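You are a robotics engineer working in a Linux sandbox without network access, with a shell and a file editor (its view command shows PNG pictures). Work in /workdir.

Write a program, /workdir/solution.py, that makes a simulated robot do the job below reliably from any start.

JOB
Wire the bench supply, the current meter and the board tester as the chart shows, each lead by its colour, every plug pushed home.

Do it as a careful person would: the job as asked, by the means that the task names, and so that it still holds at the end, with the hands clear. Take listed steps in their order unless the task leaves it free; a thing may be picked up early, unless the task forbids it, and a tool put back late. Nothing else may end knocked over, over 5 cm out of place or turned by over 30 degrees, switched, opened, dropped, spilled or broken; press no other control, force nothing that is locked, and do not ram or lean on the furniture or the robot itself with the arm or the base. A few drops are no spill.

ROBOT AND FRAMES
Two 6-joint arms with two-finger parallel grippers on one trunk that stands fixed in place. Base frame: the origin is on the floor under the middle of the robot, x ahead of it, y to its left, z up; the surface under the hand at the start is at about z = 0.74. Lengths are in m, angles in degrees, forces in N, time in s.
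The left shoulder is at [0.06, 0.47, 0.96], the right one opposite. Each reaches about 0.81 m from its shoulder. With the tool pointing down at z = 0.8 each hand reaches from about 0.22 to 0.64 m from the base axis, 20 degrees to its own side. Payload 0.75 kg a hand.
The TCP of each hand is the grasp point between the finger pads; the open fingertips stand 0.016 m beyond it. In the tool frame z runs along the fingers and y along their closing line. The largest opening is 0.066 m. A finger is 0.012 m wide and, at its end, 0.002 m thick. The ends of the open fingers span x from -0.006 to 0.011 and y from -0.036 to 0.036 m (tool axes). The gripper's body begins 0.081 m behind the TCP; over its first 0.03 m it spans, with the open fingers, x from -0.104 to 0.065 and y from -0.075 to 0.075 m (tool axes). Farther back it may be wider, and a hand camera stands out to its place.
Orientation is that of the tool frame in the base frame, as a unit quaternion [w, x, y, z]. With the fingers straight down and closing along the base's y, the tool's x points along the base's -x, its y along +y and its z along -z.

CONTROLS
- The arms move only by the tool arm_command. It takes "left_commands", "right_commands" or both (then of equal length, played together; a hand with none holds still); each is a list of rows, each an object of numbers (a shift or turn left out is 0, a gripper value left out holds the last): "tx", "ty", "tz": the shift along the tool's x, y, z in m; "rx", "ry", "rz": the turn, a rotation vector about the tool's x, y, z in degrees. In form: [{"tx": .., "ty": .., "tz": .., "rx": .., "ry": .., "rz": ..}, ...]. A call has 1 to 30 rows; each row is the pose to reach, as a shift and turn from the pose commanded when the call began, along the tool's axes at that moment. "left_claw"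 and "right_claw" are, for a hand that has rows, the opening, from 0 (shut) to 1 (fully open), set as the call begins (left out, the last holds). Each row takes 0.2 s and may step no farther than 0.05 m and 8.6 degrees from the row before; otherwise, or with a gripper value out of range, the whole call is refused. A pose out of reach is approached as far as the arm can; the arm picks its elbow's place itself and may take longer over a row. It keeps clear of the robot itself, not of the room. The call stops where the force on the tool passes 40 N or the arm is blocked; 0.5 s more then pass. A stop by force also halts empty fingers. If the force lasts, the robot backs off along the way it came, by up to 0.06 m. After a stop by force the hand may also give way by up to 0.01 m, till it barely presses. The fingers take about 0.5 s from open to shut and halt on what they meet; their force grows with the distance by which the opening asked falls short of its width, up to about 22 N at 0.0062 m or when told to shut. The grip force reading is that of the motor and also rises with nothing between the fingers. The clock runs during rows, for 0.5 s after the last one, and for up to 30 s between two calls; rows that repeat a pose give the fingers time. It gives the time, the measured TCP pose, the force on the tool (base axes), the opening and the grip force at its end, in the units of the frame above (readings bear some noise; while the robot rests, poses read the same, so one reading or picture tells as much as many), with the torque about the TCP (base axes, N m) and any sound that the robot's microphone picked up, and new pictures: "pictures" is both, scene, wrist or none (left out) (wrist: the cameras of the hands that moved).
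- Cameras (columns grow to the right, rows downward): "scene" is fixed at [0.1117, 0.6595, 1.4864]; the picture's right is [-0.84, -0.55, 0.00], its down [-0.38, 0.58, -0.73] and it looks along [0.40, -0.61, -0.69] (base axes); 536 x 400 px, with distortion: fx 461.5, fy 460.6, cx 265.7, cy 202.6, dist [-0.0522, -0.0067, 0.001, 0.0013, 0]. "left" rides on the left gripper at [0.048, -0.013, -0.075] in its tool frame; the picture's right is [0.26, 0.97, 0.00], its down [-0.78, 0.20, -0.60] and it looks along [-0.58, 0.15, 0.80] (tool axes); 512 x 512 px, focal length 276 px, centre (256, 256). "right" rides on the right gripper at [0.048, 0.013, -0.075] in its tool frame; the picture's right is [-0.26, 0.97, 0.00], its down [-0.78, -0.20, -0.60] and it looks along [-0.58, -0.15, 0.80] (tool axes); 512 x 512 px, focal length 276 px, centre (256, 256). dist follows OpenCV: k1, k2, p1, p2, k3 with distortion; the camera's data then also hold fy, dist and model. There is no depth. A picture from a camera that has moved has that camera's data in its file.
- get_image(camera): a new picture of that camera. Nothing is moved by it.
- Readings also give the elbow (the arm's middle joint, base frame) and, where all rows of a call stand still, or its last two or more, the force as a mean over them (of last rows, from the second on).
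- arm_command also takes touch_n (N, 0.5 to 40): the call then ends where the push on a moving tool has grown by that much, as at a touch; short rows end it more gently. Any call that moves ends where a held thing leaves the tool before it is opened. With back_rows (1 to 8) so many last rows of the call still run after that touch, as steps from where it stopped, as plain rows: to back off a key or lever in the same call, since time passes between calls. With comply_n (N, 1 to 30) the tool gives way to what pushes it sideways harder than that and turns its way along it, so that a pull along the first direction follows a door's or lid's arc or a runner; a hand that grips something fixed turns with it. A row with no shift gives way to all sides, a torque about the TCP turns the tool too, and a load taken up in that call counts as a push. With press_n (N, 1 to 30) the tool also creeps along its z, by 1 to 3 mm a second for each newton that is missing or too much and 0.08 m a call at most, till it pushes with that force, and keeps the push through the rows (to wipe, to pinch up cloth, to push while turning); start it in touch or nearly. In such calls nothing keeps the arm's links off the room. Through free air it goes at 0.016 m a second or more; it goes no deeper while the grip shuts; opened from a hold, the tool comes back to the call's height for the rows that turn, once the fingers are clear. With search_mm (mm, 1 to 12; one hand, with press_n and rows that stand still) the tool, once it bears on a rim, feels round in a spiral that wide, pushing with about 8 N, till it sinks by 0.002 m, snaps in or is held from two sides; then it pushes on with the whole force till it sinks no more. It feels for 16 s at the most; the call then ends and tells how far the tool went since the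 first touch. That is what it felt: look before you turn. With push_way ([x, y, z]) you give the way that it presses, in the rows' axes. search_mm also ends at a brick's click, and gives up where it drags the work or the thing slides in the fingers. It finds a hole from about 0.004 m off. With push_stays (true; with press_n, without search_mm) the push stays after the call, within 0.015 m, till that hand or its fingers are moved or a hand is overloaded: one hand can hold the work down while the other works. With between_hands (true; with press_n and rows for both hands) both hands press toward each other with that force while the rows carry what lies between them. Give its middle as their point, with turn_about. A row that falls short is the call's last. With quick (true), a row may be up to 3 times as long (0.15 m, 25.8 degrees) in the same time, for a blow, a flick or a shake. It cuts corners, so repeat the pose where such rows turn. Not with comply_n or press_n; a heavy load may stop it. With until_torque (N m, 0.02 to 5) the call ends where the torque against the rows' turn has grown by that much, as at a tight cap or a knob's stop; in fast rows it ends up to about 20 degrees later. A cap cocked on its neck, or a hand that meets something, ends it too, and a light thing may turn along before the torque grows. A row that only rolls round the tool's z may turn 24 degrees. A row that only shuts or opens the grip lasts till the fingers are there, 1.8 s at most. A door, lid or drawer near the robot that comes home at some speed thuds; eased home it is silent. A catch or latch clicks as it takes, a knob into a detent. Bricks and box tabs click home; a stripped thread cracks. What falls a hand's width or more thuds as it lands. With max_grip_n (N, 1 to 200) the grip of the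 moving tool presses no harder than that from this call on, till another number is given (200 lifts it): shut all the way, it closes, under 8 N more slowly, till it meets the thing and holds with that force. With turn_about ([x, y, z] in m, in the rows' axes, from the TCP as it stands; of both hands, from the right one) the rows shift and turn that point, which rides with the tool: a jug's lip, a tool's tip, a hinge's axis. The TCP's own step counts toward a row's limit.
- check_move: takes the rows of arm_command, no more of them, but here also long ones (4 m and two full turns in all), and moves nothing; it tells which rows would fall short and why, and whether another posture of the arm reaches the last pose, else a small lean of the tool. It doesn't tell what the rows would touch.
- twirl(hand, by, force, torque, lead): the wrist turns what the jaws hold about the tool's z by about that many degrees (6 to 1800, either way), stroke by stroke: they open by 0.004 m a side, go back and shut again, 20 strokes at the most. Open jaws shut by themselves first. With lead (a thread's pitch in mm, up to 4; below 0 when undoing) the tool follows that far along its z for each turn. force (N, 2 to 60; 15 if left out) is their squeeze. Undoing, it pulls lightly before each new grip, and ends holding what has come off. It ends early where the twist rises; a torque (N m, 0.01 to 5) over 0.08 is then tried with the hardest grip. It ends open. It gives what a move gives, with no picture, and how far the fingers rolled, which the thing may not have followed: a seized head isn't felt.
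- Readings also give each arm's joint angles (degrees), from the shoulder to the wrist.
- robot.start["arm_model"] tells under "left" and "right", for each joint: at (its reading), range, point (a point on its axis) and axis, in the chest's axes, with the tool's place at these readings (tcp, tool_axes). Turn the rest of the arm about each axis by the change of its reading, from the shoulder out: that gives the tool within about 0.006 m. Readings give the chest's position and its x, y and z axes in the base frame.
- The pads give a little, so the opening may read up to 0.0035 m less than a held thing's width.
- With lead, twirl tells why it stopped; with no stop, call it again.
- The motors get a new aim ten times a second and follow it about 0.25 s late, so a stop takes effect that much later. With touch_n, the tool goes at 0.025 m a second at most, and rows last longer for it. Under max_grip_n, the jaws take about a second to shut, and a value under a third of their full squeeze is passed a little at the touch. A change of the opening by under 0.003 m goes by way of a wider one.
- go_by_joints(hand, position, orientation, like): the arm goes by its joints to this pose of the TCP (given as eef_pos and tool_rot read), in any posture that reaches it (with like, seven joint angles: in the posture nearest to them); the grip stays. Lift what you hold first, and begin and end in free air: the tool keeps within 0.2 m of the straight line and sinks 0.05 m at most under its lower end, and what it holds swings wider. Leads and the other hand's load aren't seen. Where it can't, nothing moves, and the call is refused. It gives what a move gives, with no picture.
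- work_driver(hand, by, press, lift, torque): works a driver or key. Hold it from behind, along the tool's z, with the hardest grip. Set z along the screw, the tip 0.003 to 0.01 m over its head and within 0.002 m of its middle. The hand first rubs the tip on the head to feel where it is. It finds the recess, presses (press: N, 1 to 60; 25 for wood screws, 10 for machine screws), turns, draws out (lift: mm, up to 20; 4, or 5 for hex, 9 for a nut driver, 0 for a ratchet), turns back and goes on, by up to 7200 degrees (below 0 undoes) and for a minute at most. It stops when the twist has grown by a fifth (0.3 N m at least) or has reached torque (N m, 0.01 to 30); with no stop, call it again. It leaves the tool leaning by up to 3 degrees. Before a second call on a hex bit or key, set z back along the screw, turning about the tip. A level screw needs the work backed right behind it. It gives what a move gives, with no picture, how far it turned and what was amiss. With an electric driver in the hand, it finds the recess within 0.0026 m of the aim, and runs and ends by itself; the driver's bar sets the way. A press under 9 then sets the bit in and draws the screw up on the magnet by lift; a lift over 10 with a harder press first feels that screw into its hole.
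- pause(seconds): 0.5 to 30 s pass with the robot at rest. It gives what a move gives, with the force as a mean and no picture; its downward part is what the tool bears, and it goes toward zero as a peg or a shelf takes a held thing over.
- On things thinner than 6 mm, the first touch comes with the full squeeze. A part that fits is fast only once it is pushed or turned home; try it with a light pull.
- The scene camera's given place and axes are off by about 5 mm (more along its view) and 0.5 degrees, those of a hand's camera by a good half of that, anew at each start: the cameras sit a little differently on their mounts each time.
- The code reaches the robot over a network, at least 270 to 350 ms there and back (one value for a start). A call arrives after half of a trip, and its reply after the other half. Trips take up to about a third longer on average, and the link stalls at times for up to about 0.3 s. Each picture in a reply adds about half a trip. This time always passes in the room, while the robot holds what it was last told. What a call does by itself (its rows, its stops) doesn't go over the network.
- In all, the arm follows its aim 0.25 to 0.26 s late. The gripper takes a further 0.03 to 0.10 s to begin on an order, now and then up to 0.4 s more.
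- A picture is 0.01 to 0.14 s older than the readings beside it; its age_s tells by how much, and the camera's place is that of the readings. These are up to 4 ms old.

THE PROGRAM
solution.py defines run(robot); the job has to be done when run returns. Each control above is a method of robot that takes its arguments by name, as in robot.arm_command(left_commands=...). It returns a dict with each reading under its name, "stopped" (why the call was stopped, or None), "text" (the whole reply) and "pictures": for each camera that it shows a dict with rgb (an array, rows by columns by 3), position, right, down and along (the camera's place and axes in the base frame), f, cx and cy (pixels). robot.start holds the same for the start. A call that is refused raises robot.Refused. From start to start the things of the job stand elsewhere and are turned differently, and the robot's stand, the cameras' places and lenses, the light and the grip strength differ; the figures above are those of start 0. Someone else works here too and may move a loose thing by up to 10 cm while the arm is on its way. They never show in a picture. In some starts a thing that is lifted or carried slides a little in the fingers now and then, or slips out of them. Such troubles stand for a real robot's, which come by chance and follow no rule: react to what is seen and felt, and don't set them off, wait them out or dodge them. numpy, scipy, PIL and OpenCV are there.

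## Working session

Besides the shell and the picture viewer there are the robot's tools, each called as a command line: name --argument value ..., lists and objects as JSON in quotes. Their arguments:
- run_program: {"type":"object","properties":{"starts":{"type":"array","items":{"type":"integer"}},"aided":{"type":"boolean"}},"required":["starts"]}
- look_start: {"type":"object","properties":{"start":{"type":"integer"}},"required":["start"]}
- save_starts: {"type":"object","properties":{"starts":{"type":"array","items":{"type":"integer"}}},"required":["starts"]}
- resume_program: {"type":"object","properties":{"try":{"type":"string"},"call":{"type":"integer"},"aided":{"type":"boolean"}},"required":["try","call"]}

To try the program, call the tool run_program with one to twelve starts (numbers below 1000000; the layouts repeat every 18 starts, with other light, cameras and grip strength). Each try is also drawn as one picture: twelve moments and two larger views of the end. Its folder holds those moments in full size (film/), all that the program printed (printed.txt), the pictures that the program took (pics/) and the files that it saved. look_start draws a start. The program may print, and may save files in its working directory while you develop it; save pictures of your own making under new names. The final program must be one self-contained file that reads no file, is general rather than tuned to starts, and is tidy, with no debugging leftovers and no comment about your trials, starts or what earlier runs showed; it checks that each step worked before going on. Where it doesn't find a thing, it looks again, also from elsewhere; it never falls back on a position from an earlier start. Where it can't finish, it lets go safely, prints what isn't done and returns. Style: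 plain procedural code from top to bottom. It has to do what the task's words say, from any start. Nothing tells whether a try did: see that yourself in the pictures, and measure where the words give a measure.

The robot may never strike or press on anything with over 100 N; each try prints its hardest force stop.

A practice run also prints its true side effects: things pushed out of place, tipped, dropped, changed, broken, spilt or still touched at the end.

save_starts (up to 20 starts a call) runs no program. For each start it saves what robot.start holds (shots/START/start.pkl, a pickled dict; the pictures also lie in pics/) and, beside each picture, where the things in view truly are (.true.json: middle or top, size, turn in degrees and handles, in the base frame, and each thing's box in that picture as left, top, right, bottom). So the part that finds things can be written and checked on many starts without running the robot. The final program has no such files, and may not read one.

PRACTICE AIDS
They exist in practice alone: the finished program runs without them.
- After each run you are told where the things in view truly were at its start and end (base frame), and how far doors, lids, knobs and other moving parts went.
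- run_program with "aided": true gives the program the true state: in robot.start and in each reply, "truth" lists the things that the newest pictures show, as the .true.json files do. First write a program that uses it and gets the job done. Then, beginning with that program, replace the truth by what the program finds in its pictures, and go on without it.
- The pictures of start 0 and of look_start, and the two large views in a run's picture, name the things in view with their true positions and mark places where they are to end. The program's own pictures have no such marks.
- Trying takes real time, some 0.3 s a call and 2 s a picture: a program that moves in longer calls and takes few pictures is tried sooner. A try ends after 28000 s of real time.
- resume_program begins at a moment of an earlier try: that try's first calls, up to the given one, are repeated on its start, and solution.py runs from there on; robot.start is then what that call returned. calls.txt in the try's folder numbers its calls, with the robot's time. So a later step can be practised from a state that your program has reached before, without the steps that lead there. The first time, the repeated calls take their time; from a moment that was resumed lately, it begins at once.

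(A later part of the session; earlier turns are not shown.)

View /workdir/v/a.png

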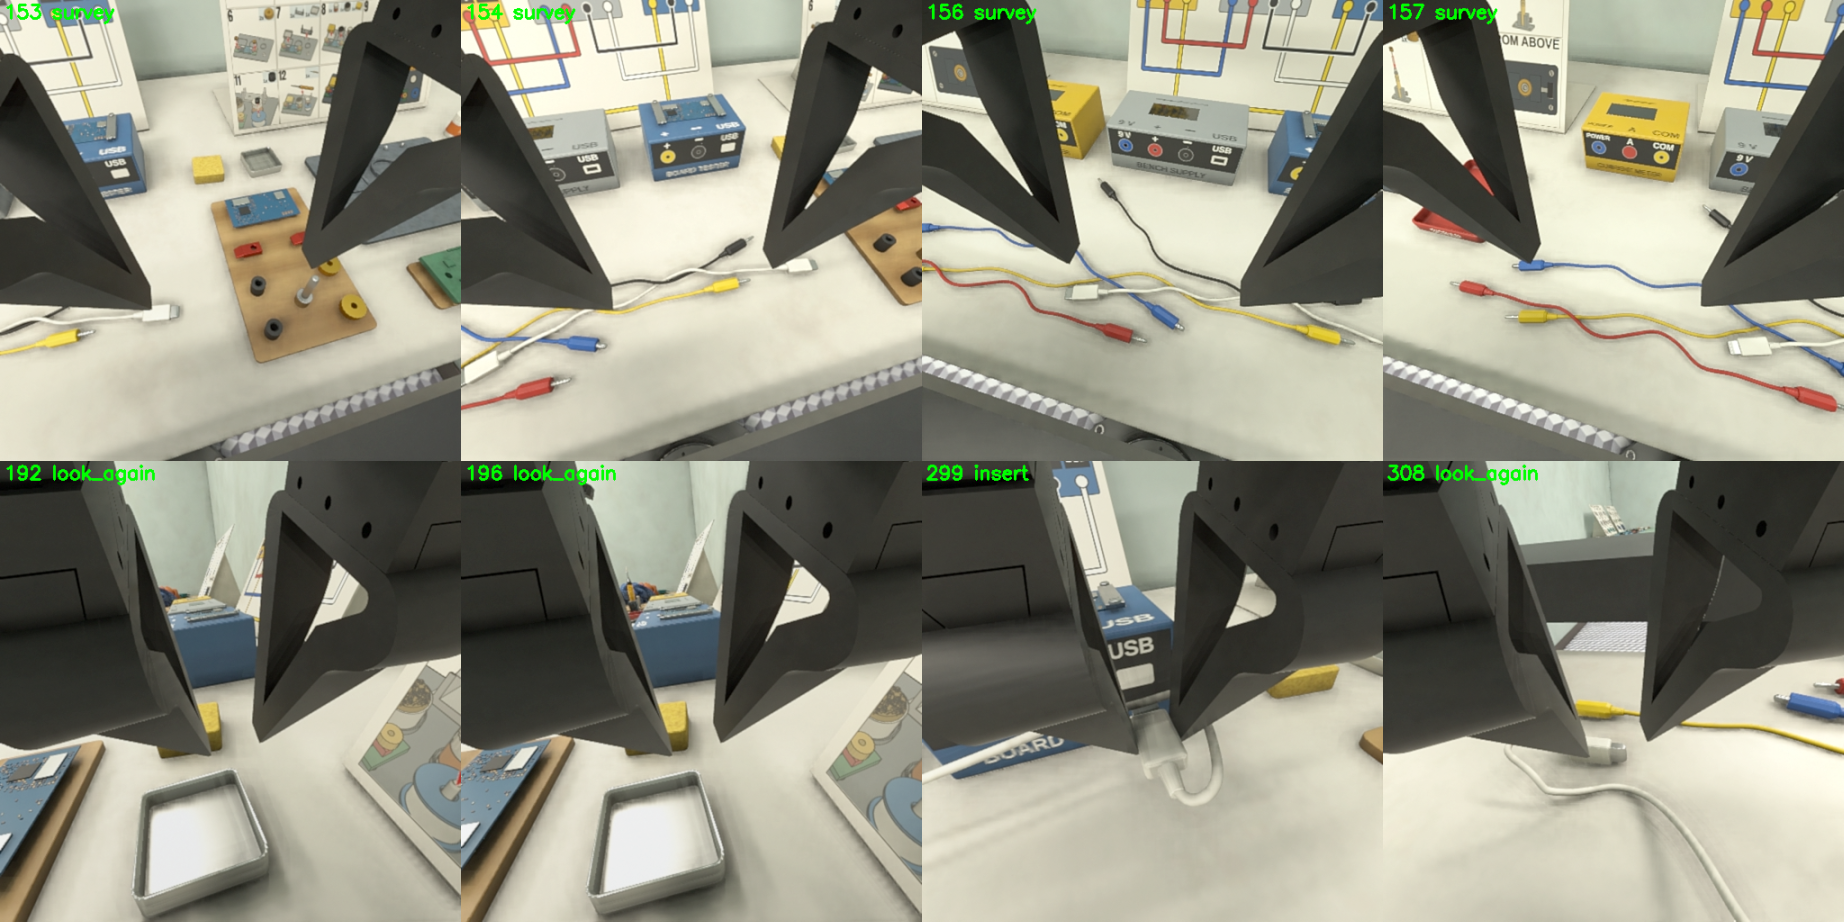

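```bash
cd /workdir && ls parts dev && wc -l parts/*.py && cat parts/10_head.py parts/30_edges.py parts/40_calib.py
```

```text
dev:
an.py
armfit.py
armfit0.pkl
base.py
build.py
calshow.py
caltest.py
ev.py
exp1.py
fingerfit.py
fingerfit2.py
lib.py
mont.py
pic.py
plot.py
rect.py
resume.py
sfm.py
sfm0.pkl
sfm0t.pkl
sheet.py
t1.py
t10.py
t11.py
t12.py
t13.py
t14.py
t15.py
t16.py
t17.py
t18.py
t19.py
t2.py
t20.py
t21.py
t22.py
t23.py
t24.py
t25.py
t26.py
t27.py
t28.py
t29.py
t3.py
t30.py
t31.py
t32.py
t33.py
t34.py
t35.py
t36.py
t37.py
t38.py
t39.py
t4.py
t40.py
t41.py
t42.py
t43.py
t44.py
t45.py
t46.py
t47.py
t48.py
t5.py
t6.py
t7.py
t8.py
t9.py
wrap.py
x_calib.py
x_ik.py
x_tow.py
zoom.py

parts:
10_head.py
20_kin.py
30_edges.py
40_calib.py
50_motion.py
60_plugs.py
62_plan.py
70_search.py
80_work.py
   81 parts/10_head.py
   87 parts/20_kin.py
  106 parts/30_edges.py
  194 parts/40_calib.py
  148 parts/50_motion.py
  213 parts/60_plugs.py
  166 parts/62_plan.py
   86 parts/70_search.py
  456 parts/80_work.py
 1537 total
"""Wires the current meter, the bench supply and the board tester with their five leads.

The hand cameras first find the three instrument fronts, which also serve to calibrate both arms.
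Each plug is then looked for, gripped, measured in the fingers, pushed into its socket and checked.
Lengths are in metres and angles in degrees unless a name or a comment says otherwise.
"""
from types import SimpleNamespace

import cv2
import numpy as np
from scipy.optimize import least_squares
from scipy.spatial.transform import Rotation

MM = 0.001
HANDS = ("left", "right")
SIDE = {"left": 1, "right": -1}
UP = np.array([0.0, 0.0, 1.0])
GREY = np.ones(3) / np.sqrt(3)

# The instruments: case colour, width of the dark panel, and each socket's lead colour and place
# (to the left of the panel's middle). The chart joins the two sockets of each colour.
BOXES = {
    "meter": ((190, 155, 50), 134 * MM, {"blue": 45 * MM, "red": 0.0, "yellow": -45 * MM}),
    "supply": ((130, 136, 139), 184 * MM, {"blue": 68 * MM, "red": 24 * MM, "black": -20 * MM, "white": -66 * MM}),
    "tester": ((62, 90, 126), 134 * MM, {"yellow": 45 * MM, "black": 0.0, "white": -45 * MM}),
}
NEAR_BOXES = {"left": ("meter", "supply"), "right": ("tester", "supply")}
PAINT = {"blue": (60, 110, 200), "red": (205, 60, 55), "yellow": (230, 200, 50), "black": (50, 50, 52),
         "white": (205, 205, 200)}
SOCKET_HEIGHT = 44 * MM
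PANEL_TOP, PANEL_BOTTOM = 23.9 * MM, -17.8 * MM
RING_RADIUS = 10.6 * MM
PLATE_HALF = (10.4 * MM, 6.45 * MM)

# A plug's metal, body and boot as cross-sections in mm: place along the plug, half width, half height and
# corner cut. x points to the tip and is zero at the shoulder, which meets the panel when the plug is home.
BOOT = [(-28, 3.5, 3.5, 2), (-38, 2.25, 2.25, 1.3)]
ROUND_BODY = [(0, 5.1, 5.1, 3), (-0.8, 5.9, 5.9, 3.45), (-24.8, 5.9, 5.9, 3.45), (-27.8, 4.5, 4.5, 2.6)]
FLAT_BODY = [(0, 6.8, 3.2, 1.1), (-1.1, 7.9, 4.3, 1.1), (-26.6, 7.9, 4.3, 1.1), (-27.7, 6.8, 3.2, 1.1)]
BANANA = [[(16, 0.8, 0.8, 0.5), (14, 2, 2, 1.2), (0, 2, 2, 1.2)], ROUND_BODY, BOOT]
BARREL = [[(10, 1.2, 1.2, 0.7), (7.8, 2.7, 2.7, 1.6), (0, 2.7, 2.7, 1.6)], ROUND_BODY, BOOT]
USB = [[(9, 5.3, 1.1, 0.4), (7.1, 6.5, 2, 0.5), (0, 6.5, 2, 0.5)], FLAT_BODY, BOOT]
PLUGS = {"black": BANANA, "red": BANANA, "white": USB, "blue": BARREL, "yellow": BANANA}
MIDDLE = np.array([-14 * MM, 0, 0])
PINCH = np.array([-11 * MM, 0, 0])
# The colour step from the surroundings into a plug; zero stands for any step.
TINT = {"red": (0.82, -0.41, -0.41), "yellow": (0.5, 0.3, -0.8), "blue": (-0.63, -0.13, 0.76),
        "black": (-0.35, -0.35, -0.35), "white": (0, 0, 0)}

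# How far from the panels the loop of a plugged lead may come to lie.
APRON = 0.16

OPEN_GAP, NUDGE_GAP = 66 * MM, 14 * MM
# How hard the joints pull toward their aim, in N m a radian, and how far the aim may lead the tool.
STIFFNESS = np.array([66.0, 265.0, 227.0, 57.0, 100.0, 100.0])
LONGEST_LEAD = 0.058

# One finger as convex parts in the tool frame; y is measured outward from its pad.
FINGER = [np.array(part) * MM for part in (
    [(7.8, 0, 16.2), (-1.6, 0, 16.2), (-25.5, 6.6, -49.8), (8.2, 1.9, 16.2), (18.5, 24, -34.8), (-1.6, 2, 16.2),
     (-14, 26, -45), (16, 7, -35)],
    [(x, y, z) for x, z in ((17, -35), (22, -40), (25, -46), (24.5, -53), (19, -60), (-25, -50), (-23, -58))
     for y in (6.8, 40)],
    [(x, y, z) for x in (-18, 19) for y in (7.5, 40) for z in (-59, -76)])]
# The rest of the hand, and the robot's own deck, as ranges of x, y and z in mm.
HAND_BLOCKS = [((-25, 25), (-75, 75), (-99, -71)), ((25, 66), (-26, 26), (-111, -66)),
               ((-104, 25), (-50, 50), (-160, -88))]
DECK = ((-100, 175), (-700, 700), (700, 837))

# Looks at the fronts that calibrate an arm: the instrument (None for the one on the arm's side), how far the tool
# is aside of its middle, back from it and above it, and the tool's heading and pitch.
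CLOSE_LOOKS = [("supply", 0.04, 0.12, 0.06, 30, 15), ("supply", 0.05, 0.07, 0.025, 0, 30),
               ("supply", 0, 0.08, 0.03, -45, 30), (None, 0, 0.1, 0.08, -75, 10), (None, 0, 0.06, 0.02, 0, 30),
               (None, 0, 0.07, 0.06, 0, 0), (None, 0, 0.09, 0.05, 55, 20)]

# The part of the table that is searched: its corner and its size in cells of 1 mm.
AREA_CORNER, AREA_CELLS = np.array([0.17, -0.6]), (450, 1200)
# Places over the table to look from (x, y, height, heading); each round is tried only while a plug is missing.
SURVEY_SPOTS = [[(0.25, 0.26, 0.19, 0), (0.25, 0.05, 0.19, 0), (0.25, -0.05, 0.19, 0), (0.25, -0.26, 0.19, 0)],
                [(0.39, y, 0.15, 0) for y in (0.36, 0.2, 0.06, -0.06, -0.2, -0.34)],
                [(0.27, y, 0.16, -90 * np.sign(y)) for y in (0.42, 0.26, 0.1, -0.1, -0.26, -0.42)]]


# ---------------------------------------------------------------- pictures and edges

def project(view, points):
    """Pixels of points that are given in the camera's frame."""
    return points[..., :2] / np.maximum(points[..., 2:], 0.002) * view.focal + view.centre


def sample(image, pixels):
    grid = np.asarray(pixels, np.float32).reshape(len(pixels), -1, 2)
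    values = cv2.remap(image, grid, None, cv2.INTER_LINEAR, borderValue=0)
    return values.reshape(pixels.shape[:-1] + image.shape[2:])


def fill_hull(mask, pixels, value):
    hull = cv2.convexHull(np.round(np.clip(pixels, -4000, 4000) * 8).astype(np.int32))
    cv2.fillConvexPoly(mask, hull, value, shift=3)


def finger_parts(gap, parts=FINGER):
    return [(part + [0, gap / 2, 0]) * [1, side, 1] for side in (-1, 1) for part in parts]


def clear_of_fingers(view, mount):
    """For each pixel, how many pixels it lies from the fingers and the picture's border."""
    mask = np.zeros(view.image.shape[:2], np.uint8)
    mask[1:-1, 1:-1] = 1
    for part in finger_parts(view.gap):
        fill_hull(mask, project(view, place(invert(mount), part)), 0)
    return cv2.distanceTransform(mask, cv2.DIST_L2, 3)


def segment(a, b, spacing, contrast):
    """Outline points from a to b: rows of point, direction and the colour step from left to right."""
    a, b = np.asarray(a, float), np.asarray(b, float)
    length = np.linalg.norm(b - a)
    count = max(1, int(round(length / spacing)))
    points = a + np.outer((np.arange(count) + 0.5) / count, b - a)
    return np.c_[points, np.tile(np.r_[(b - a) / length, contrast], (count, 1))]


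def find_edges(view, local, outline, reach):
    """Looks across each outline point for its edge; local is the outline's pose in the camera's frame."""
    if not len(outline):
        return SimpleNamespace(points=np.zeros((0, 3)), pixels=np.zeros((0, 2)), across=np.zeros((0, 2)), weight=[])
    points = place(local, outline[:, :3])
    pixels = project(view, points)
    along = project(view, points + 1e-4 * outline[:, 3:6] @ local[1].T) - pixels
    along /= np.maximum(np.linalg.norm(along, axis=1, keepdims=True), 1e-9)
    across = along[:, ::-1] * [-1, 1]
    steps = np.arange(-reach - 1, reach + 1.1, 0.5)
    line = pixels[:, None] + steps[:, None] * across[:, None]
    profile = sum(sample(view.image, line + k * along[:, None]) for k in (-1, 0, 1)) / 3
    slope = profile[:, 2:] - profile[:, :-2]
    strength = np.where(outline[:, 6:].any(axis=1)[:, None], np.einsum("nsc,nc->ns", slope, outline[:, 6:]),
                        np.linalg.norm(slope, axis=2))
    before, peak, after = strength[:, :-2], strength[:, 1:-1], strength[:, 2:]
    rating = np.where((peak >= before) & (peak > after), peak, 0) / (1 + (steps[2:-2] / reach) ** 2 * 2)
    best = np.arange(len(outline)), rating.argmax(axis=1)
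    before, peak, after = before[best], peak[best], after[best]
    offset = steps[2:-2][best[1]] + 0.25 * (before - after) / np.minimum(before - 2 * peak + after, -1e-6)
    found = pixels + np.clip(offset, -reach, reach)[:, None] * across
    visible = (points[:, 2] > 0.02) & (np.minimum(sample(view.clear, pixels), sample(view.clear, found)) > 2.5)
    weight = np.where(rating[best] > 0, np.clip((peak - 3) / 12, 0, 1), 0)
    return SimpleNamespace(points=outline[visible, :3], pixels=found[visible], across=across[visible],
                           weight=weight[visible])


def edge_errors(view, local, edges):
    return np.sum((project(view, place(local, edges.points)) - edges.pixels) * edges.across, axis=1)


def fit_pose(views, cameras, pose, outline_of, spread, reaches, prior=None):
    """Moves a pose till its outline lies on the edges of the pictures.

    spread tells how far it may stray from the prior pose: three shifts in mm and three turns, along
    the prior's axes. Gives the pose, its covariance, the number of outline points in view, and the
    share of them that lie on an edge.
    """
    prior = prior or pose
    spread = np.asarray(spread, float)
    to_cameras = [invert(camera) for camera in cameras]

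    def moved(x):
        return compose(prior, (x[:3] * MM, turn(x[3:])))

    def errors(x):
        trial = moved(x)
        return np.concatenate([edge_errors(v, compose(c, trial), e) for v, c, e in zip(views, to_cameras, edges)])

    x = np.r_[prior[1].T @ (pose[0] - prior[0]) / MM, turn_between(prior[1], pose[1])]
    for reach in reaches:
        local = [compose(c, moved(x)) for c in to_cameras]
        edges = [find_edges(v, p, outline_of(v, p), reach) for v, p in zip(views, local)]
        weight = np.concatenate([e.weight for e in edges])
        if len(weight) < 8:
            return SimpleNamespace(pose=moved(x), covariance=np.diag(spread ** 2), count=0, share=0.0)
        slopes = (np.array([errors(x + 0.01 * step) for step in np.eye(6)]) - errors(x)).T / 0.01
        for scale in (reach, reach / 2, reach / 3):
            error = errors(x)
            trust = weight / (1 + (error / max(scale, 0.7)) ** 2) ** 2
            covariance = np.linalg.inv(slopes.T @ (slopes * trust[:, None]) + np.diag(spread ** -2))
            x = x - covariance @ (slopes.T @ (trust * error) + x / spread ** 2)
    share = float(np.mean(weight * (np.abs(errors(x)) < 1)))
    return SimpleNamespace(pose=moved(x), covariance=covariance, count=len(weight), share=share)


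# ---------------------------------------------------------------- calibration on the instrument fronts

def true_pose(arm, joints):
    """Where the tool really is at these joint readings."""
    position, axes = forward(arm.hand, joints + arm.offsets)
    return position + arm.shift, axes


def joints_for(arm, pose):
    """The joint readings at which the tool really has this pose."""
    return inverse(arm.hand, (pose[0] - arm.shift, pose[1])) - arm.offsets


def camera_of(job, view):
    arm = job.arms[view.hand]
    return compose(true_pose(arm, view.joints), arm.mount)


def view_of(job, reply, hand):
    picture = reply["pictures"][hand]
    view = SimpleNamespace(hand=hand, image=np.asarray(picture["rgb"], np.float32), focal=picture["f"],
                           centre=np.array([picture["cx"], picture["cy"]]) - 0.5, gap=reply[hand + "_finger_gap"],
                           joints=inverse(hand, read_pose(reply, hand)))
    view.clear = clear_of_fingers(view, job.arms[hand].mount)
    return view


def finger_outline(view, _):
    rows = []
    for side in (-1, 1):
        blade = (FINGER[0] + [0, view.gap / 2, 0]) * [1, side, 1]
        for a, b, begin, end, spacing in ((0, 1, 0.2, 0.8, 0.4), (1, 2, 0.04, 0.85, 1.5), (4, 3, 0.45, 0.95, 1.5)):
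            span = blade[b] - blade[a]
            rows.append(segment(blade[a] + begin * span, blade[a] + end * span, spacing * MM, side * GREY))
    return np.vstack(rows)


def calibrate_mount(arm, views):
    """Finds the camera's place on the hand from the outline of the fingers."""
    whole = np.pad(np.full(np.subtract(views[0].clear.shape, 8), 9, np.float32), 4)
    bare = [SimpleNamespace(**{**vars(view), "clear": whole}) for view in views]
    fit = fit_pose(bare, [(np.zeros(3), np.eye(3))] * len(views), invert(arm.mount), finger_outline,
                   (4, 4, 4, 0.3, 0.3, 0.3), (24, 16, 10, 6, 3, 2), invert(arm.given_mount))
    if fit.share > 0.4:
        arm.mount = invert(fit.pose)
    for view in views:
        view.clear = clear_of_fingers(view, arm.mount)
    return fit.share > 0.4


def front_outline(name):
    """The borders of an instrument's panel and sockets; x points into the case, y left, z up."""
    colour, width, sockets = BOXES[name]
    step = np.subtract(PAINT["black"], colour)
    step, half = step / np.linalg.norm(step), width / 2 - 3 * MM
    rows = [segment((0, half, PANEL_TOP), (0, -half, PANEL_TOP), 5 * MM, step),
            segment((0, -half, PANEL_BOTTOM), (0, half, PANEL_BOTTOM), 5 * MM, step)]
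    for lead, y in sockets.items():
        if lead == "white":
            corners = np.array([(0, 1, 1), (0, -1, 1), (0, -1, -1), (0, 1, -1)]) * (0, *PLATE_HALF)
        else:
            angle = np.linspace(0, 2 * np.pi, 28, endpoint=False)
            corners = RING_RADIUS * 1.006 * np.c_[0 * angle, np.cos(angle), np.sin(angle)]
        corners = corners + (-0.3 * MM, y, 0)
        for a, b in zip(corners, np.roll(corners, -1, axis=0)):
            rows.append(segment(0.85 * a + 0.15 * b, 0.15 * a + 0.85 * b, 2 * MM, GREY))
    return np.vstack(rows)


def match_front(view, camera, name, pose, margin):
    """Slides a drawing of the front over the picture, within its plane; gives the two best matches and their poses."""
    colour, width, sockets = BOXES[name]
    cell = 1.5 * MM

    def grid(wide, high):
        columns, rows = int((width / 2 + wide) / cell), int(high / cell)
        return np.meshgrid(np.arange(-columns, columns + 1) * cell, np.arange(-36 - rows, 19 + rows) * cell)

    def sums(a, b):
        return cv2.matchTemplate(a, b, cv2.TM_CCORR)

    y, z = grid(0, 0)
    drawing = np.where(((z > PANEL_BOTTOM) & (z < PANEL_TOP))[..., None], PAINT["black"], colour).astype(np.float32)
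    drawing[z < -SOCKET_HEIGHT] = PAINT["white"]
    for lead, middle in sockets.items():
        plate = (abs(y - middle) < PLATE_HALF[0]) & (abs(z) < PLATE_HALF[1])
        drawing[plate if lead == "white" else np.hypot(y - middle, z) < RING_RADIUS] = PAINT[lead]
    y, z = grid(*margin)
    pixels = project(view, place(compose(invert(camera), pose), np.dstack([0 * y, y, z])))
    seen = np.repeat((sample(view.clear, pixels) > 1)[..., None], 3, axis=2).astype(np.float32)
    image, drawing = np.log(sample(view.image, pixels) / 90 + 0.1) * seen, np.log(drawing / 90 + 0.1)
    ones = np.ones_like(drawing)
    count, of_image, of_drawing = np.maximum(sums(seen, ones), 1), sums(image, ones), sums(seen, drawing)
    scatter = (sums(image ** 2, ones) - of_image ** 2 / count) * (sums(seen, drawing ** 2) - of_drawing ** 2 / count)
    match = (sums(image, drawing) - of_image * of_drawing / count) / np.sqrt(np.maximum(scatter, 1))
    match *= np.clip((count / ones.size - 0.2) / 0.25, 0, 1) * (0.8 + 0.2 * count / ones.size)
    peaks = np.argwhere(match == cv2.dilate(match, np.ones((13, 13))))
    peaks = peaks[np.argsort(-match[tuple(peaks.T)])[:2]]
    places = (peaks - (np.array(match.shape) - 1) / 2) * cell
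    return [(float(match[tuple(peak)]), shifted(pose, [0, left, rise])) for peak, (rise, left) in zip(peaks, places)]


def case_seen(view, camera, name, pose):
    """Whether the strip below a panel at this pose has this instrument's colour rather than another one's."""
    strip = np.linspace(-0.45, 0.45, 40)[:, None] * (0, BOXES[name][1], 0) + (PANEL_BOTTOM - 3 * MM) * UP
    pixels = project(view, place(compose(invert(camera), pose), strip))
    hues = np.array([np.divide(box[0], np.linalg.norm(box[0])) for box in BOXES.values()])
    votes = (sample(view.image, pixels)[sample(view.clear, pixels) > 1] @ hues.T).argmax(axis=1)
    return np.sum(votes == list(BOXES).index(name)) >= len(votes) / 2


def times_sighted(job, hand, name):
    return sum((sighting.hand, sighting.name) == (hand, name) for sighting in job.sightings)


def sight_box(job, view, name):
    """Notes where the picture shows this instrument's front; the less is known of it, the wider the search."""
    camera, outline, familiar = camera_of(job, view), front_outline(name), times_sighted(job, view.hand, name) > 3
    if familiar:
        guesses, margin, spread = [job.boxes[name]], (0.015, 0.015), (15, 10, 10, 3, 3, 3)
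    elif name in job.boxes:
        guesses = [compose(job.boxes[name], ((x, 0, 0), turn([roll, 0, yaw])))
                   for x in (-0.02, 0, 0.02) for roll in (-5, 0, 5) for yaw in (-6, 0, 6)]
        margin, spread = (0.06, 0.04), (20, 15, 15, 4, 4, 4)
    elif name in NEAR_BOXES[view.hand]:
        guesses = [(np.array([x, camera[0][1], job.table + SOCKET_HEIGHT]), turn([roll, 0, yaw]))
                   for x in np.arange(0.40, 0.65, 0.03) for roll in (-5, 0, 5) for yaw in (-12, 0, 12)]
        margin, spread = (0.4, 0.04), (30, 20, 20, 4, 4, 8)
    else:
        return
    peaks, tried = [peak for guess in guesses for peak in match_front(view, camera, name, guess, margin)], []
    for match, pose in sorted(peaks, key=lambda peak: -peak[0]):
        distance = np.linalg.norm(pose[0] - camera[0])
        ray = (pose[0] - camera[0]) / distance
        if match < 0.5 or len(tried) == 3:
            return
        if distance < 0.45 and pose[1][:, 0] @ ray > 0.4 and all(np.linalg.norm(ray - old) > 0.03 for old in tried):
            tried.append(ray)
            fit = fit_pose([view], [camera], pose, lambda *_: outline, spread, (6, 4, 3, 2, 2))
            if (fit.share > (0.65 if familiar else 0.75) and fit.count > 0.4 * len(outline)
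                    and case_seen(view, camera, name, fit.pose)):
                weight = np.linalg.cholesky(np.linalg.inv(0.3 * fit.covariance + np.diag([0.04] * 3 + [0.005] * 3))).T
                job.sightings.append(SimpleNamespace(hand=view.hand, joints=view.joints, name=name, weight=weight,
                                                     local=compose(invert(camera), fit.pose)))
                job.boxes.setdefault(name, (fit.pose[0], about_z(heading(fit.pose[1]))))
                return


def calibrate(job):
    """Fits the joint offsets of both arms and the places of the instruments to all sightings."""
    names = list(job.boxes)
    arms = [job.arms[hand] for hand in HANDS]

    def adopt(x):
        for arm, values in zip(arms, x[:18].reshape(2, 9)):
            arm.offsets, arm.shift = values[:6], values[6:] * MM
        job.table = x[18] * MM
        for name, (ahead, left, yaw) in zip(names, x[19:].reshape(-1, 3)):
            job.boxes[name] = np.array([ahead * MM, left * MM, job.table + SOCKET_HEIGHT]), about_z(yaw)

    def errors(x):
        adopt(x)
        seen = [compose(invert(job.boxes[s.name]), compose(camera_of(job, s), s.local)) for s in job.sightings]
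        slips = np.c_[[pose[0] / MM for pose in seen],
                      Rotation.from_matrix([pose[1] for pose in seen]).as_rotvec(degrees=True)]
        return np.r_[np.einsum("nij,nj->ni", [s.weight for s in job.sightings], slips).ravel(),
                     x[:18] / np.tile([1, 0.5, 0.5, 3, 2, 3, 3, 3, 3], 2), (x[18] - 740) / 2]

    if job.sightings:
        start = np.concatenate([np.r_[arm.offsets, arm.shift / MM] for arm in arms] + [[job.table / MM]]
                               + [np.r_[job.boxes[n][0][:2] / MM, heading(job.boxes[n][1])] for n in names])
        adopt(least_squares(errors, start, loss="soft_l1", f_scale=2, max_nfev=15).x)


def learn_from(job, view):
    for name in BOXES:
        sight_box(job, view, name)
    calibrate(job)


def new_job(robot):
    job = SimpleNamespace(robot=robot, reply=robot.start, arms={}, boxes={}, sightings=[], table=0.74,
                          filled=set(), snapped=set(), home=set(), lying={lead: [] for lead in PLUGS}, mistaken=[],
                          clutter=np.full(AREA_CELLS, 0.3, np.float32), busy=None, snaps=0)
    for hand in HANDS:
        picture = robot.start["pictures"][hand]
        axes = Rotation.from_matrix(np.c_[picture["right"], picture["down"], picture["along"]]).as_matrix()
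        pose = read_pose(robot.start, hand)
        mount = compose(invert(pose), (np.array(picture["position"], float), axes))
        job.arms[hand] = SimpleNamespace(hand=hand, aim=inverse(hand, pose), aim_known=False, mount=mount,
                                         given_mount=mount, offsets=np.zeros(6), shift=np.zeros(3), held=None)
    return job
```

```bash
cd /workdir && cat parts/60_plugs.py parts/70_search.py
```

```text
# ---------------------------------------------------------------- seeing plugs

def plug_size(lead):
    """The length of the metal, and the body's width and height."""
    metal, body, _ = PLUGS[lead]
    return metal[0][0] * MM, 2 * body[1][1] * MM, 2 * body[1][2] * MM


def plug_parts(lead):
    """Corner points of the metal, the body, the boot and a stub of cable."""
    end = PLUGS[lead][2][-1][0]
    return [np.array([(x, a * y, b * z) for x, w, h, cut in sections for y, z in ((w, h - cut), (w - cut, h))
                      for a in (-1, 1) for b in (-1, 1)]) * MM
            for sections in PLUGS[lead] + [[(end, 2, 2, 1), (end - 8, 2.5, 2.5, 1)]]]


def plug_outline(lead, view, local, metal):
    """The visible silhouette of a plug whose pose in the camera's frame is local, with its metal or without."""
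    parts = plug_parts(lead)
    pixels = [project(view, place(local, part)).astype(np.float32) for part in parts]
    hulls = [cv2.convexHull(p, returnPoints=False)[:, 0] for p in pixels]
    spacing = max(0.7 * MM, 1.5 * local[0][2] / view.focal)
    from_behind = invert(local)[0][0] < 0
    rows = []
    for index in (0, 1, 2) if metal else (1, 2):
        corners = parts[index][hulls[index]]
        outline = np.vstack([segment(a, b, spacing, TINT[lead] if index else (0, 0, 0))
                             for a, b in zip(corners, np.roll(corners, -1, axis=0))
                             if np.linalg.norm(b - a) > 0.3 * spacing] or [np.zeros((0, 9))])
        for other in {0, 1, 2, 3} - {index, 0 if from_behind else None}:
            if (index, other) != (0, 1) or from_behind:
                border = pixels[other][hulls[other]]
                side = np.roll(border, -1, axis=0) - border
                offset = project(view, place(local, outline[:, :3]))[:, None] - border
                inward = (side[:, 0] * offset[..., 1] - side[:, 1] * offset[..., 0]) / np.hypot(*side.T)
                outline = outline[inward.min(axis=1) < -1]
        rows.append(outline)
    return np.vstack(rows)


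def fit_plug(lead, view, camera, prior, spread, starts, metal=False, pivot=MIDDLE):
    """The best fit of a plug's outline from several starts: shifts along it in mm and tilts about the pivot."""
    def outline_of(_, local):
        return plug_outline(lead, view, shifted(local, -pivot), metal) - np.r_[pivot, np.zeros(6)]

    prior = shifted(prior, pivot)
    scale = view.focal / np.linalg.norm(prior[0] - camera[0]) * MM
    fits = [fit_pose([view], [camera], compose(prior, ([along * MM, 0, 0], about_y(tilt))), outline_of, spread,
                     (2 + 2 * scale, 2 + scale, 3, 2, 2), prior) for along, tilt in starts]
    most = max(fit.count for fit in fits)
    best = max(fits, key=lambda fit: fit.share * min(fit.count, 0.8 * most))
    best.pose = shifted(best.pose, -pivot)
    return best


def top_view(job, view):
    """The picture laid flat on the table at 1 mm a cell, relative to the table's own colour.

    Gives it with the cells that show the table or what lies on it, and the place of cell (0, 0).
    What lies about is noted in the job's map of clutter.
    """
    camera = camera_of(job, view)
    free = (view.clear > 3).astype(np.uint8)
    for corners in obstacles(job)[1:]:
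        local = place(invert(camera), corners)
        if local[:, 2].max() > 0.01:
            fill_hull(free, project(view, local), 0)
    first = int(np.clip((camera[0][1] - AREA_CORNER[1]) / MM - 400, 0, AREA_CELLS[1] - 800))
    origin = AREA_CORNER + (0, first * MM)
    x, y = np.meshgrid(origin[0] + np.arange(AREA_CELLS[0]) * MM, origin[1] + np.arange(800) * MM, indexing="ij")
    points = np.dstack([x, y, np.full_like(x, job.table + 5.5 * MM)])
    local = place(invert(camera), points)
    pixels = project(view, local)
    distance = np.linalg.norm(local, axis=2)
    valid = (sample(free, pixels) > 0) & (camera[0][2] - job.table > 0.4 * distance) & (distance < 0.45)
    image = sample(view.image, pixels) + 4
    if valid.sum() < 500:
        return image, valid & False, origin
    light = image[valid].min(axis=1)
    image /= np.median(image[valid][light >= np.percentile(light, 60)], axis=0)
    clutter = 1 - likeness("table", image, valid) + likeness("white", image, valid)
    job.clutter[:, first:first + 800][valid] = clutter[valid]
    return image, valid, origin


def likeness(lead, image, valid):
    """How much each cell of a top view looks like this lead, or like the bare table, from 0 to 1.

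    The white lead has the table's colour: for it, this marks the thin shadow along its edges.
    """
    red, green, blue = np.moveaxis(image, 2, 0)
    most, least = image.max(axis=2), image.min(axis=2)
    value = np.minimum((least - 0.35) / 0.1, (least / most - 0.7) / 0.1)
    if lead == "red":
        value = ((red - np.maximum(green, blue)) / most - 0.25) / 0.2
    elif lead == "yellow":
        value = ((np.minimum(red, green) - blue) / most - 0.3) / 0.2
    elif lead == "blue":
        value = ((blue - red) / most - 0.25) / 0.2
    elif lead == "black":
        value = np.minimum((0.58 - most) / 0.15, (0.2 - most + least) / 0.08)
    elif lead == "white":
        green = cv2.GaussianBlur(green, (0, 0), 0.7)
        dip = cv2.morphologyEx(green, cv2.MORPH_BLACKHAT, cv2.getStructuringElement(cv2.MORPH_ELLIPSE, (7, 7)))
        plain = cv2.erode(np.uint8(valid & (least > 0.2) & (least > 0.73 * most)), np.ones((5, 5)))
        value = (dip / green - 0.008) / 0.025 * plain
    return np.where(valid, np.clip(value, 0, 1), 0).astype(np.float32)


def shape_tests(lead, image, valid):
    """The cells that may be a plug's middle, and tests: a map, probes in the plug's frame and the mean needed."""
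    paint, table = likeness(lead, image, valid), likeness("table", image, valid)
    body = [(x, y) for x in (-23, -18, -13, -8, -4) for y in (-4, 0, 4)]
    if lead == "white":
        rim = cv2.dilate(paint, np.ones((3, 3)))
        middles = (cv2.blur(table - paint, (9, 9)) > 0.75) & (cv2.blur(paint, (35, 35)) > 0.1)
        return middles, [(table - paint, body, 0.95), (rim, [(x, y) for x in (-23, -14, -5) for y in (-10, 10)], 0.9),
                         (rim, [(x, y) for x in (-35, -41, -47) for y in (-4, 4)], 0.8),
                         (cv2.dilate(rim, np.ones((7, 7))), [(5, -6), (6, 0), (5, 6)], 1),
                         (1 - paint, [(18, -4), (18, 4), (-40, -12), (-40, 12), (-14, -19), (-14, 19)], 0.9)]
    paint = cv2.blur(paint, (2, 2), anchor=(0, 0))
    return cv2.blur(paint, (7, 7)) > 0.75, [
        (paint, body, 1), (paint, [(-31, 0), (-35, 0), (-39, 0), (-43, 0)], 0.7),
        (1 - paint, [(7, -4), (7, 4), (9, 0), (13, 0)], 0.9),
        (1 - paint, [(x, y) for x in (-22, -14, -6) for y in (-13, 13)] + [(-37, -8), (-37, 8)], 0.9),
        (np.where(valid, table, 0.6), [(x, y) for x in (-40, -25, -10, 5) for y in (-19, 19)], 0.7)]


def plug_guesses(job, lead, image, valid, origin):
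    """Rough poses at which a top view shows something with the colour and shape of this lead's plug."""
    middles, tests = shape_tests(lead, image, valid)
    seeds = np.argwhere(middles[::2, ::2]) * 2
    yaws = np.arange(0, 360, 7.5)
    turns = np.array([about_z(yaw)[:2, :2] for yaw in yaws])
    score = np.ones((len(seeds), len(yaws)))
    for values, probes, needed in tests:
        offsets = np.round(np.einsum("yij,pj->ypi", turns, np.add(probes, (14, 0)))).astype(int) + 60
        cells = seeds[:, None, None] + offsets
        mean = np.pad(values, 60)[cells[..., 0], cells[..., 1]].mean(axis=2)
        score *= np.minimum(mean / needed, 0.9 + 0.1 * mean)
        seeds, score = seeds[score.max(axis=1) > 0.5], score[score.max(axis=1) > 0.5]
    guesses = []
    while len(seeds) and score.max() > 0.5 and len(guesses) < 7:
        seed, yaw = np.unravel_index(score.argmax(), score.shape)
        position = np.r_[origin + seeds[seed] * MM, job.table + plug_size(lead)[2] / 2]
        guesses.append((float(score.max()), shifted((position, about_z(yaws[yaw])), -MIDDLE)))
        alike = np.cos(np.radians(yaws - yaws[yaw])) > 0
        score[np.outer(np.linalg.norm(seeds - seeds[seed], axis=1) < 16, alike)] = 0
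    return guesses


def apart(a, b):
    """The distance between the middles of two plugs."""
    return np.linalg.norm(place(a, MIDDLE) - place(b, MIDDLE))


def on_edge(plug):
    """Whether a plug stands on its narrow side, as only the flat one can."""
    return bool(abs(plug[1][2, 1]) > 0.7)


def level(job, lead, plug, roll=0):
    """The plug's pose on the table, without the small tilts that a fit leaves; roll is 90 for one on its edge."""
    middle = np.r_[place(plug, MIDDLE)[:2], job.table + plug_size(lead)[1 if roll else 2] / 2]
    return shifted((middle, about_z(heading(plug[1])) @ turn([roll, 0, 0])), -MIDDLE)


def evenness(lead, view, camera, pose):
    """1 where the top of a plug at this pose has one even shade, falling to 0.7 where it is patterned."""
    _, width, height = plug_size(lead)
    top = np.array([(x * MM, width / 2, share * height) if on_edge(pose) else (x * MM, share * width, height / 2)
                    for x in range(-23, -3, 2) for share in np.linspace(-0.25, 0.25, 5)])
    shade = sample(view.image, project(view, place(compose(invert(camera), pose), top))).mean(axis=1)
    dark, light = np.percentile(shade, (10, 90))
    return float(np.clip(1.15 - 1.5 * (light - dark) / (light + 1), 0.7, 1))


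def find_plugs(job, view, lead, flat=None, expected=None):
    """The plugs of this lead that the picture shows lying on the table, the surest first."""
    camera, usb = camera_of(job, view), lead == "white"
    guesses = plug_guesses(job, lead, *(flat or top_view(job, view))) + ([(0.8, expected)] if expected else [])
    fits = []
    for score, pose in guesses:
        for roll in (0, 90) if usb else (0,):
            fit = fit_plug(lead, view, camera, level(job, lead, pose, roll), (4, 4, 1, 1, 2, 8),
                           ((0, 0), (-4, 0), (4, 0)), usb)
            sureness = fit.share * score * (evenness(lead, view, camera, fit.pose) if usb else 1)
            if fit.count > 25 and sureness > 0.48:
                fits.append(SimpleNamespace(pose=level(job, lead, fit.pose, roll), sureness=sureness))
    return distinct(fits)


def cable_beside(job, view, lead, plug):
    """Whether a cable runs along a plug: beside a lone plug the table only gets lighter, out of its shadow."""
    _, width, height = plug_size(lead)
    lines = np.array([[(x * MM, side * (width / 2 + y * MM), 2 * MM - height / 2) for y in np.arange(2, 10, 0.5)]
                      for side in (-1, 1) for x in range(-19, -4)])
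    pixels = project(view, place(compose(invert(camera_of(job, view)), plug), lines))
    shade = np.log(sample(view.image, pixels) + 8)
    dips = (np.maximum.accumulate(shade, axis=1) - shade).max(axis=(1, 2))
    dips *= sample(view.clear, pixels).min(axis=1) > 1
    return np.median(dips.reshape(2, -1), axis=1).max() > 0.13


def distinct(plugs):
    """The surest sighting of each plug, the surest first."""
    found = []
    for plug in sorted(plugs, key=lambda plug: -plug.sureness):
        if all(apart(plug.pose, other.pose) > 0.02 for other in found):
            found.append(plug)
    return found


# ---------------------------------------------------------------- getting to know the bench

def park(job, hand):
    return travel(job, hand, (np.array([0.28, 0.38 * SIDE[hand], job.table + 0.24]), tool_axes(0, 0)))


def use(job, hand):
    """Only one arm works over the bench at a time; the other one waits at its side."""
    if job.busy not in (hand, None):
        park(job, job.busy)
    job.busy = hand


def look_from(job, hand, pose, gap, margin=0.008):
    """A picture from this pose, or None where the hand cannot go there."""
    if not feasible(job, hand, pose, gap, margin):
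        return None
    use(job, hand)
    return look(job, hand) if travel(job, hand, pose, gap, picture=True) else None


def learn_arm(job, hand):
    """Looks at the instruments from many sides to calibrate this arm; tells whether it saw enough of them."""
    side, views = SIDE[hand], []
    for x, y, yaw in ((0.36, 0.16, 10), (0.38, 0.02, -5), (0.33, 0.28, 0), (0.3, 0.1, -15), (0.3, 0.2, 25)):
        if len(views) < 2 or not all(times_sighted(job, hand, name) for name in NEAR_BOXES[hand]):
            pose = np.array([x, y * side, job.table + 0.19]), tool_axes(yaw * side, 35)
            views += filter(None, [look_from(job, hand, pose, OPEN_GAP)])
            if len(views) > 1 and calibrate_mount(job.arms[hand], views):
                job.sightings = [sighting for sighting in job.sightings if sighting.hand != hand]
                for view in views:
                    learn_from(job, view)
    for name, aside, back, rise, yaw, pitch in CLOSE_LOOKS:
        box = job.boxes.get(name or NEAR_BOXES[hand][0])
        if box:
            position = place(box, np.array([0, aside * side, rise])) - back * box[1] @ about_z(yaw * side)[:, 0]
            position -= max(0, box[1][:, 0] @ (position - box[0]) + 0.075 * (yaw != 0)) * box[1][:, 0]
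            for step in range(6):
                pose = position + step * np.array([-0.01, 0.01 * side, 0]), box[1] @ tool_axes(yaw * side, pitch)
                view = look_from(job, hand, pose, OPEN_GAP)
                if view:
                    learn_from(job, view)
                    break
    return all(times_sighted(job, hand, name) >= 2 for name in NEAR_BOXES[hand])


def survey(job, leads, needed):
    """Looks over the table for the loose plugs of these leads, and on from elsewhere for those of the needed ones.

    A plug that is not seen again, as when a cable lies on it, is taken to be where it was.
    """
    seen = {lead: [SimpleNamespace(pose=pose, sureness=0.65) for pose in job.lying[lead]] for lead in leads}
    near = pose_now(job, job.busy)[0][1]
    for spots, wanted in zip(SURVEY_SPOTS, (leads, needed, needed)):
        for x, y, height, yaw in sorted(spots, key=lambda spot: abs(spot[1] - near)):
            missing = [lead for lead in wanted
                       if sum(plug.sureness > 0.7 for plug in seen[lead]) < len(open_sockets(job, lead))]
            pose = np.array([x, y, job.table + height]), tool_axes(yaw, 0)
            view = missing and look_from(job, "left" if y > 0 else "right", pose, OPEN_GAP)
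            if view:
                flat = top_view(job, view)
                for lead in missing:
                    plugs = [plug for plug in find_plugs(job, view, lead, flat) if in_work_area(job, plug.pose)]
                    for plug in plugs:
                        plug.sureness *= 0.7 ** sum(kind == lead and apart(pose, plug.pose) < 0.015
                                                    for kind, pose in job.mistaken)
                    seen[lead] = distinct(seen[lead] + plugs)
    for lead in leads:
        job.lying[lead] = [level(job, lead, plug.pose) for plug in seen[lead][:len(open_sockets(job, lead))]]


def in_work_area(job, plug):
    """On the table between the robot and the instruments, or beside them."""
    middle = place(plug, MIDDLE)
    return 0.18 < middle[0] < max(box[0][0] for box in job.boxes.values()) + 0.08 and abs(middle[1]) < 0.52


def sockets_of(lead):
    """The two sockets that the chart joins with this lead, from left to right."""
    return [(lead, name) for name in BOXES if lead in BOXES[name][2]]


def open_sockets(job, lead):
    return [socket for socket in sockets_of(lead) if socket not in job.filled]
```

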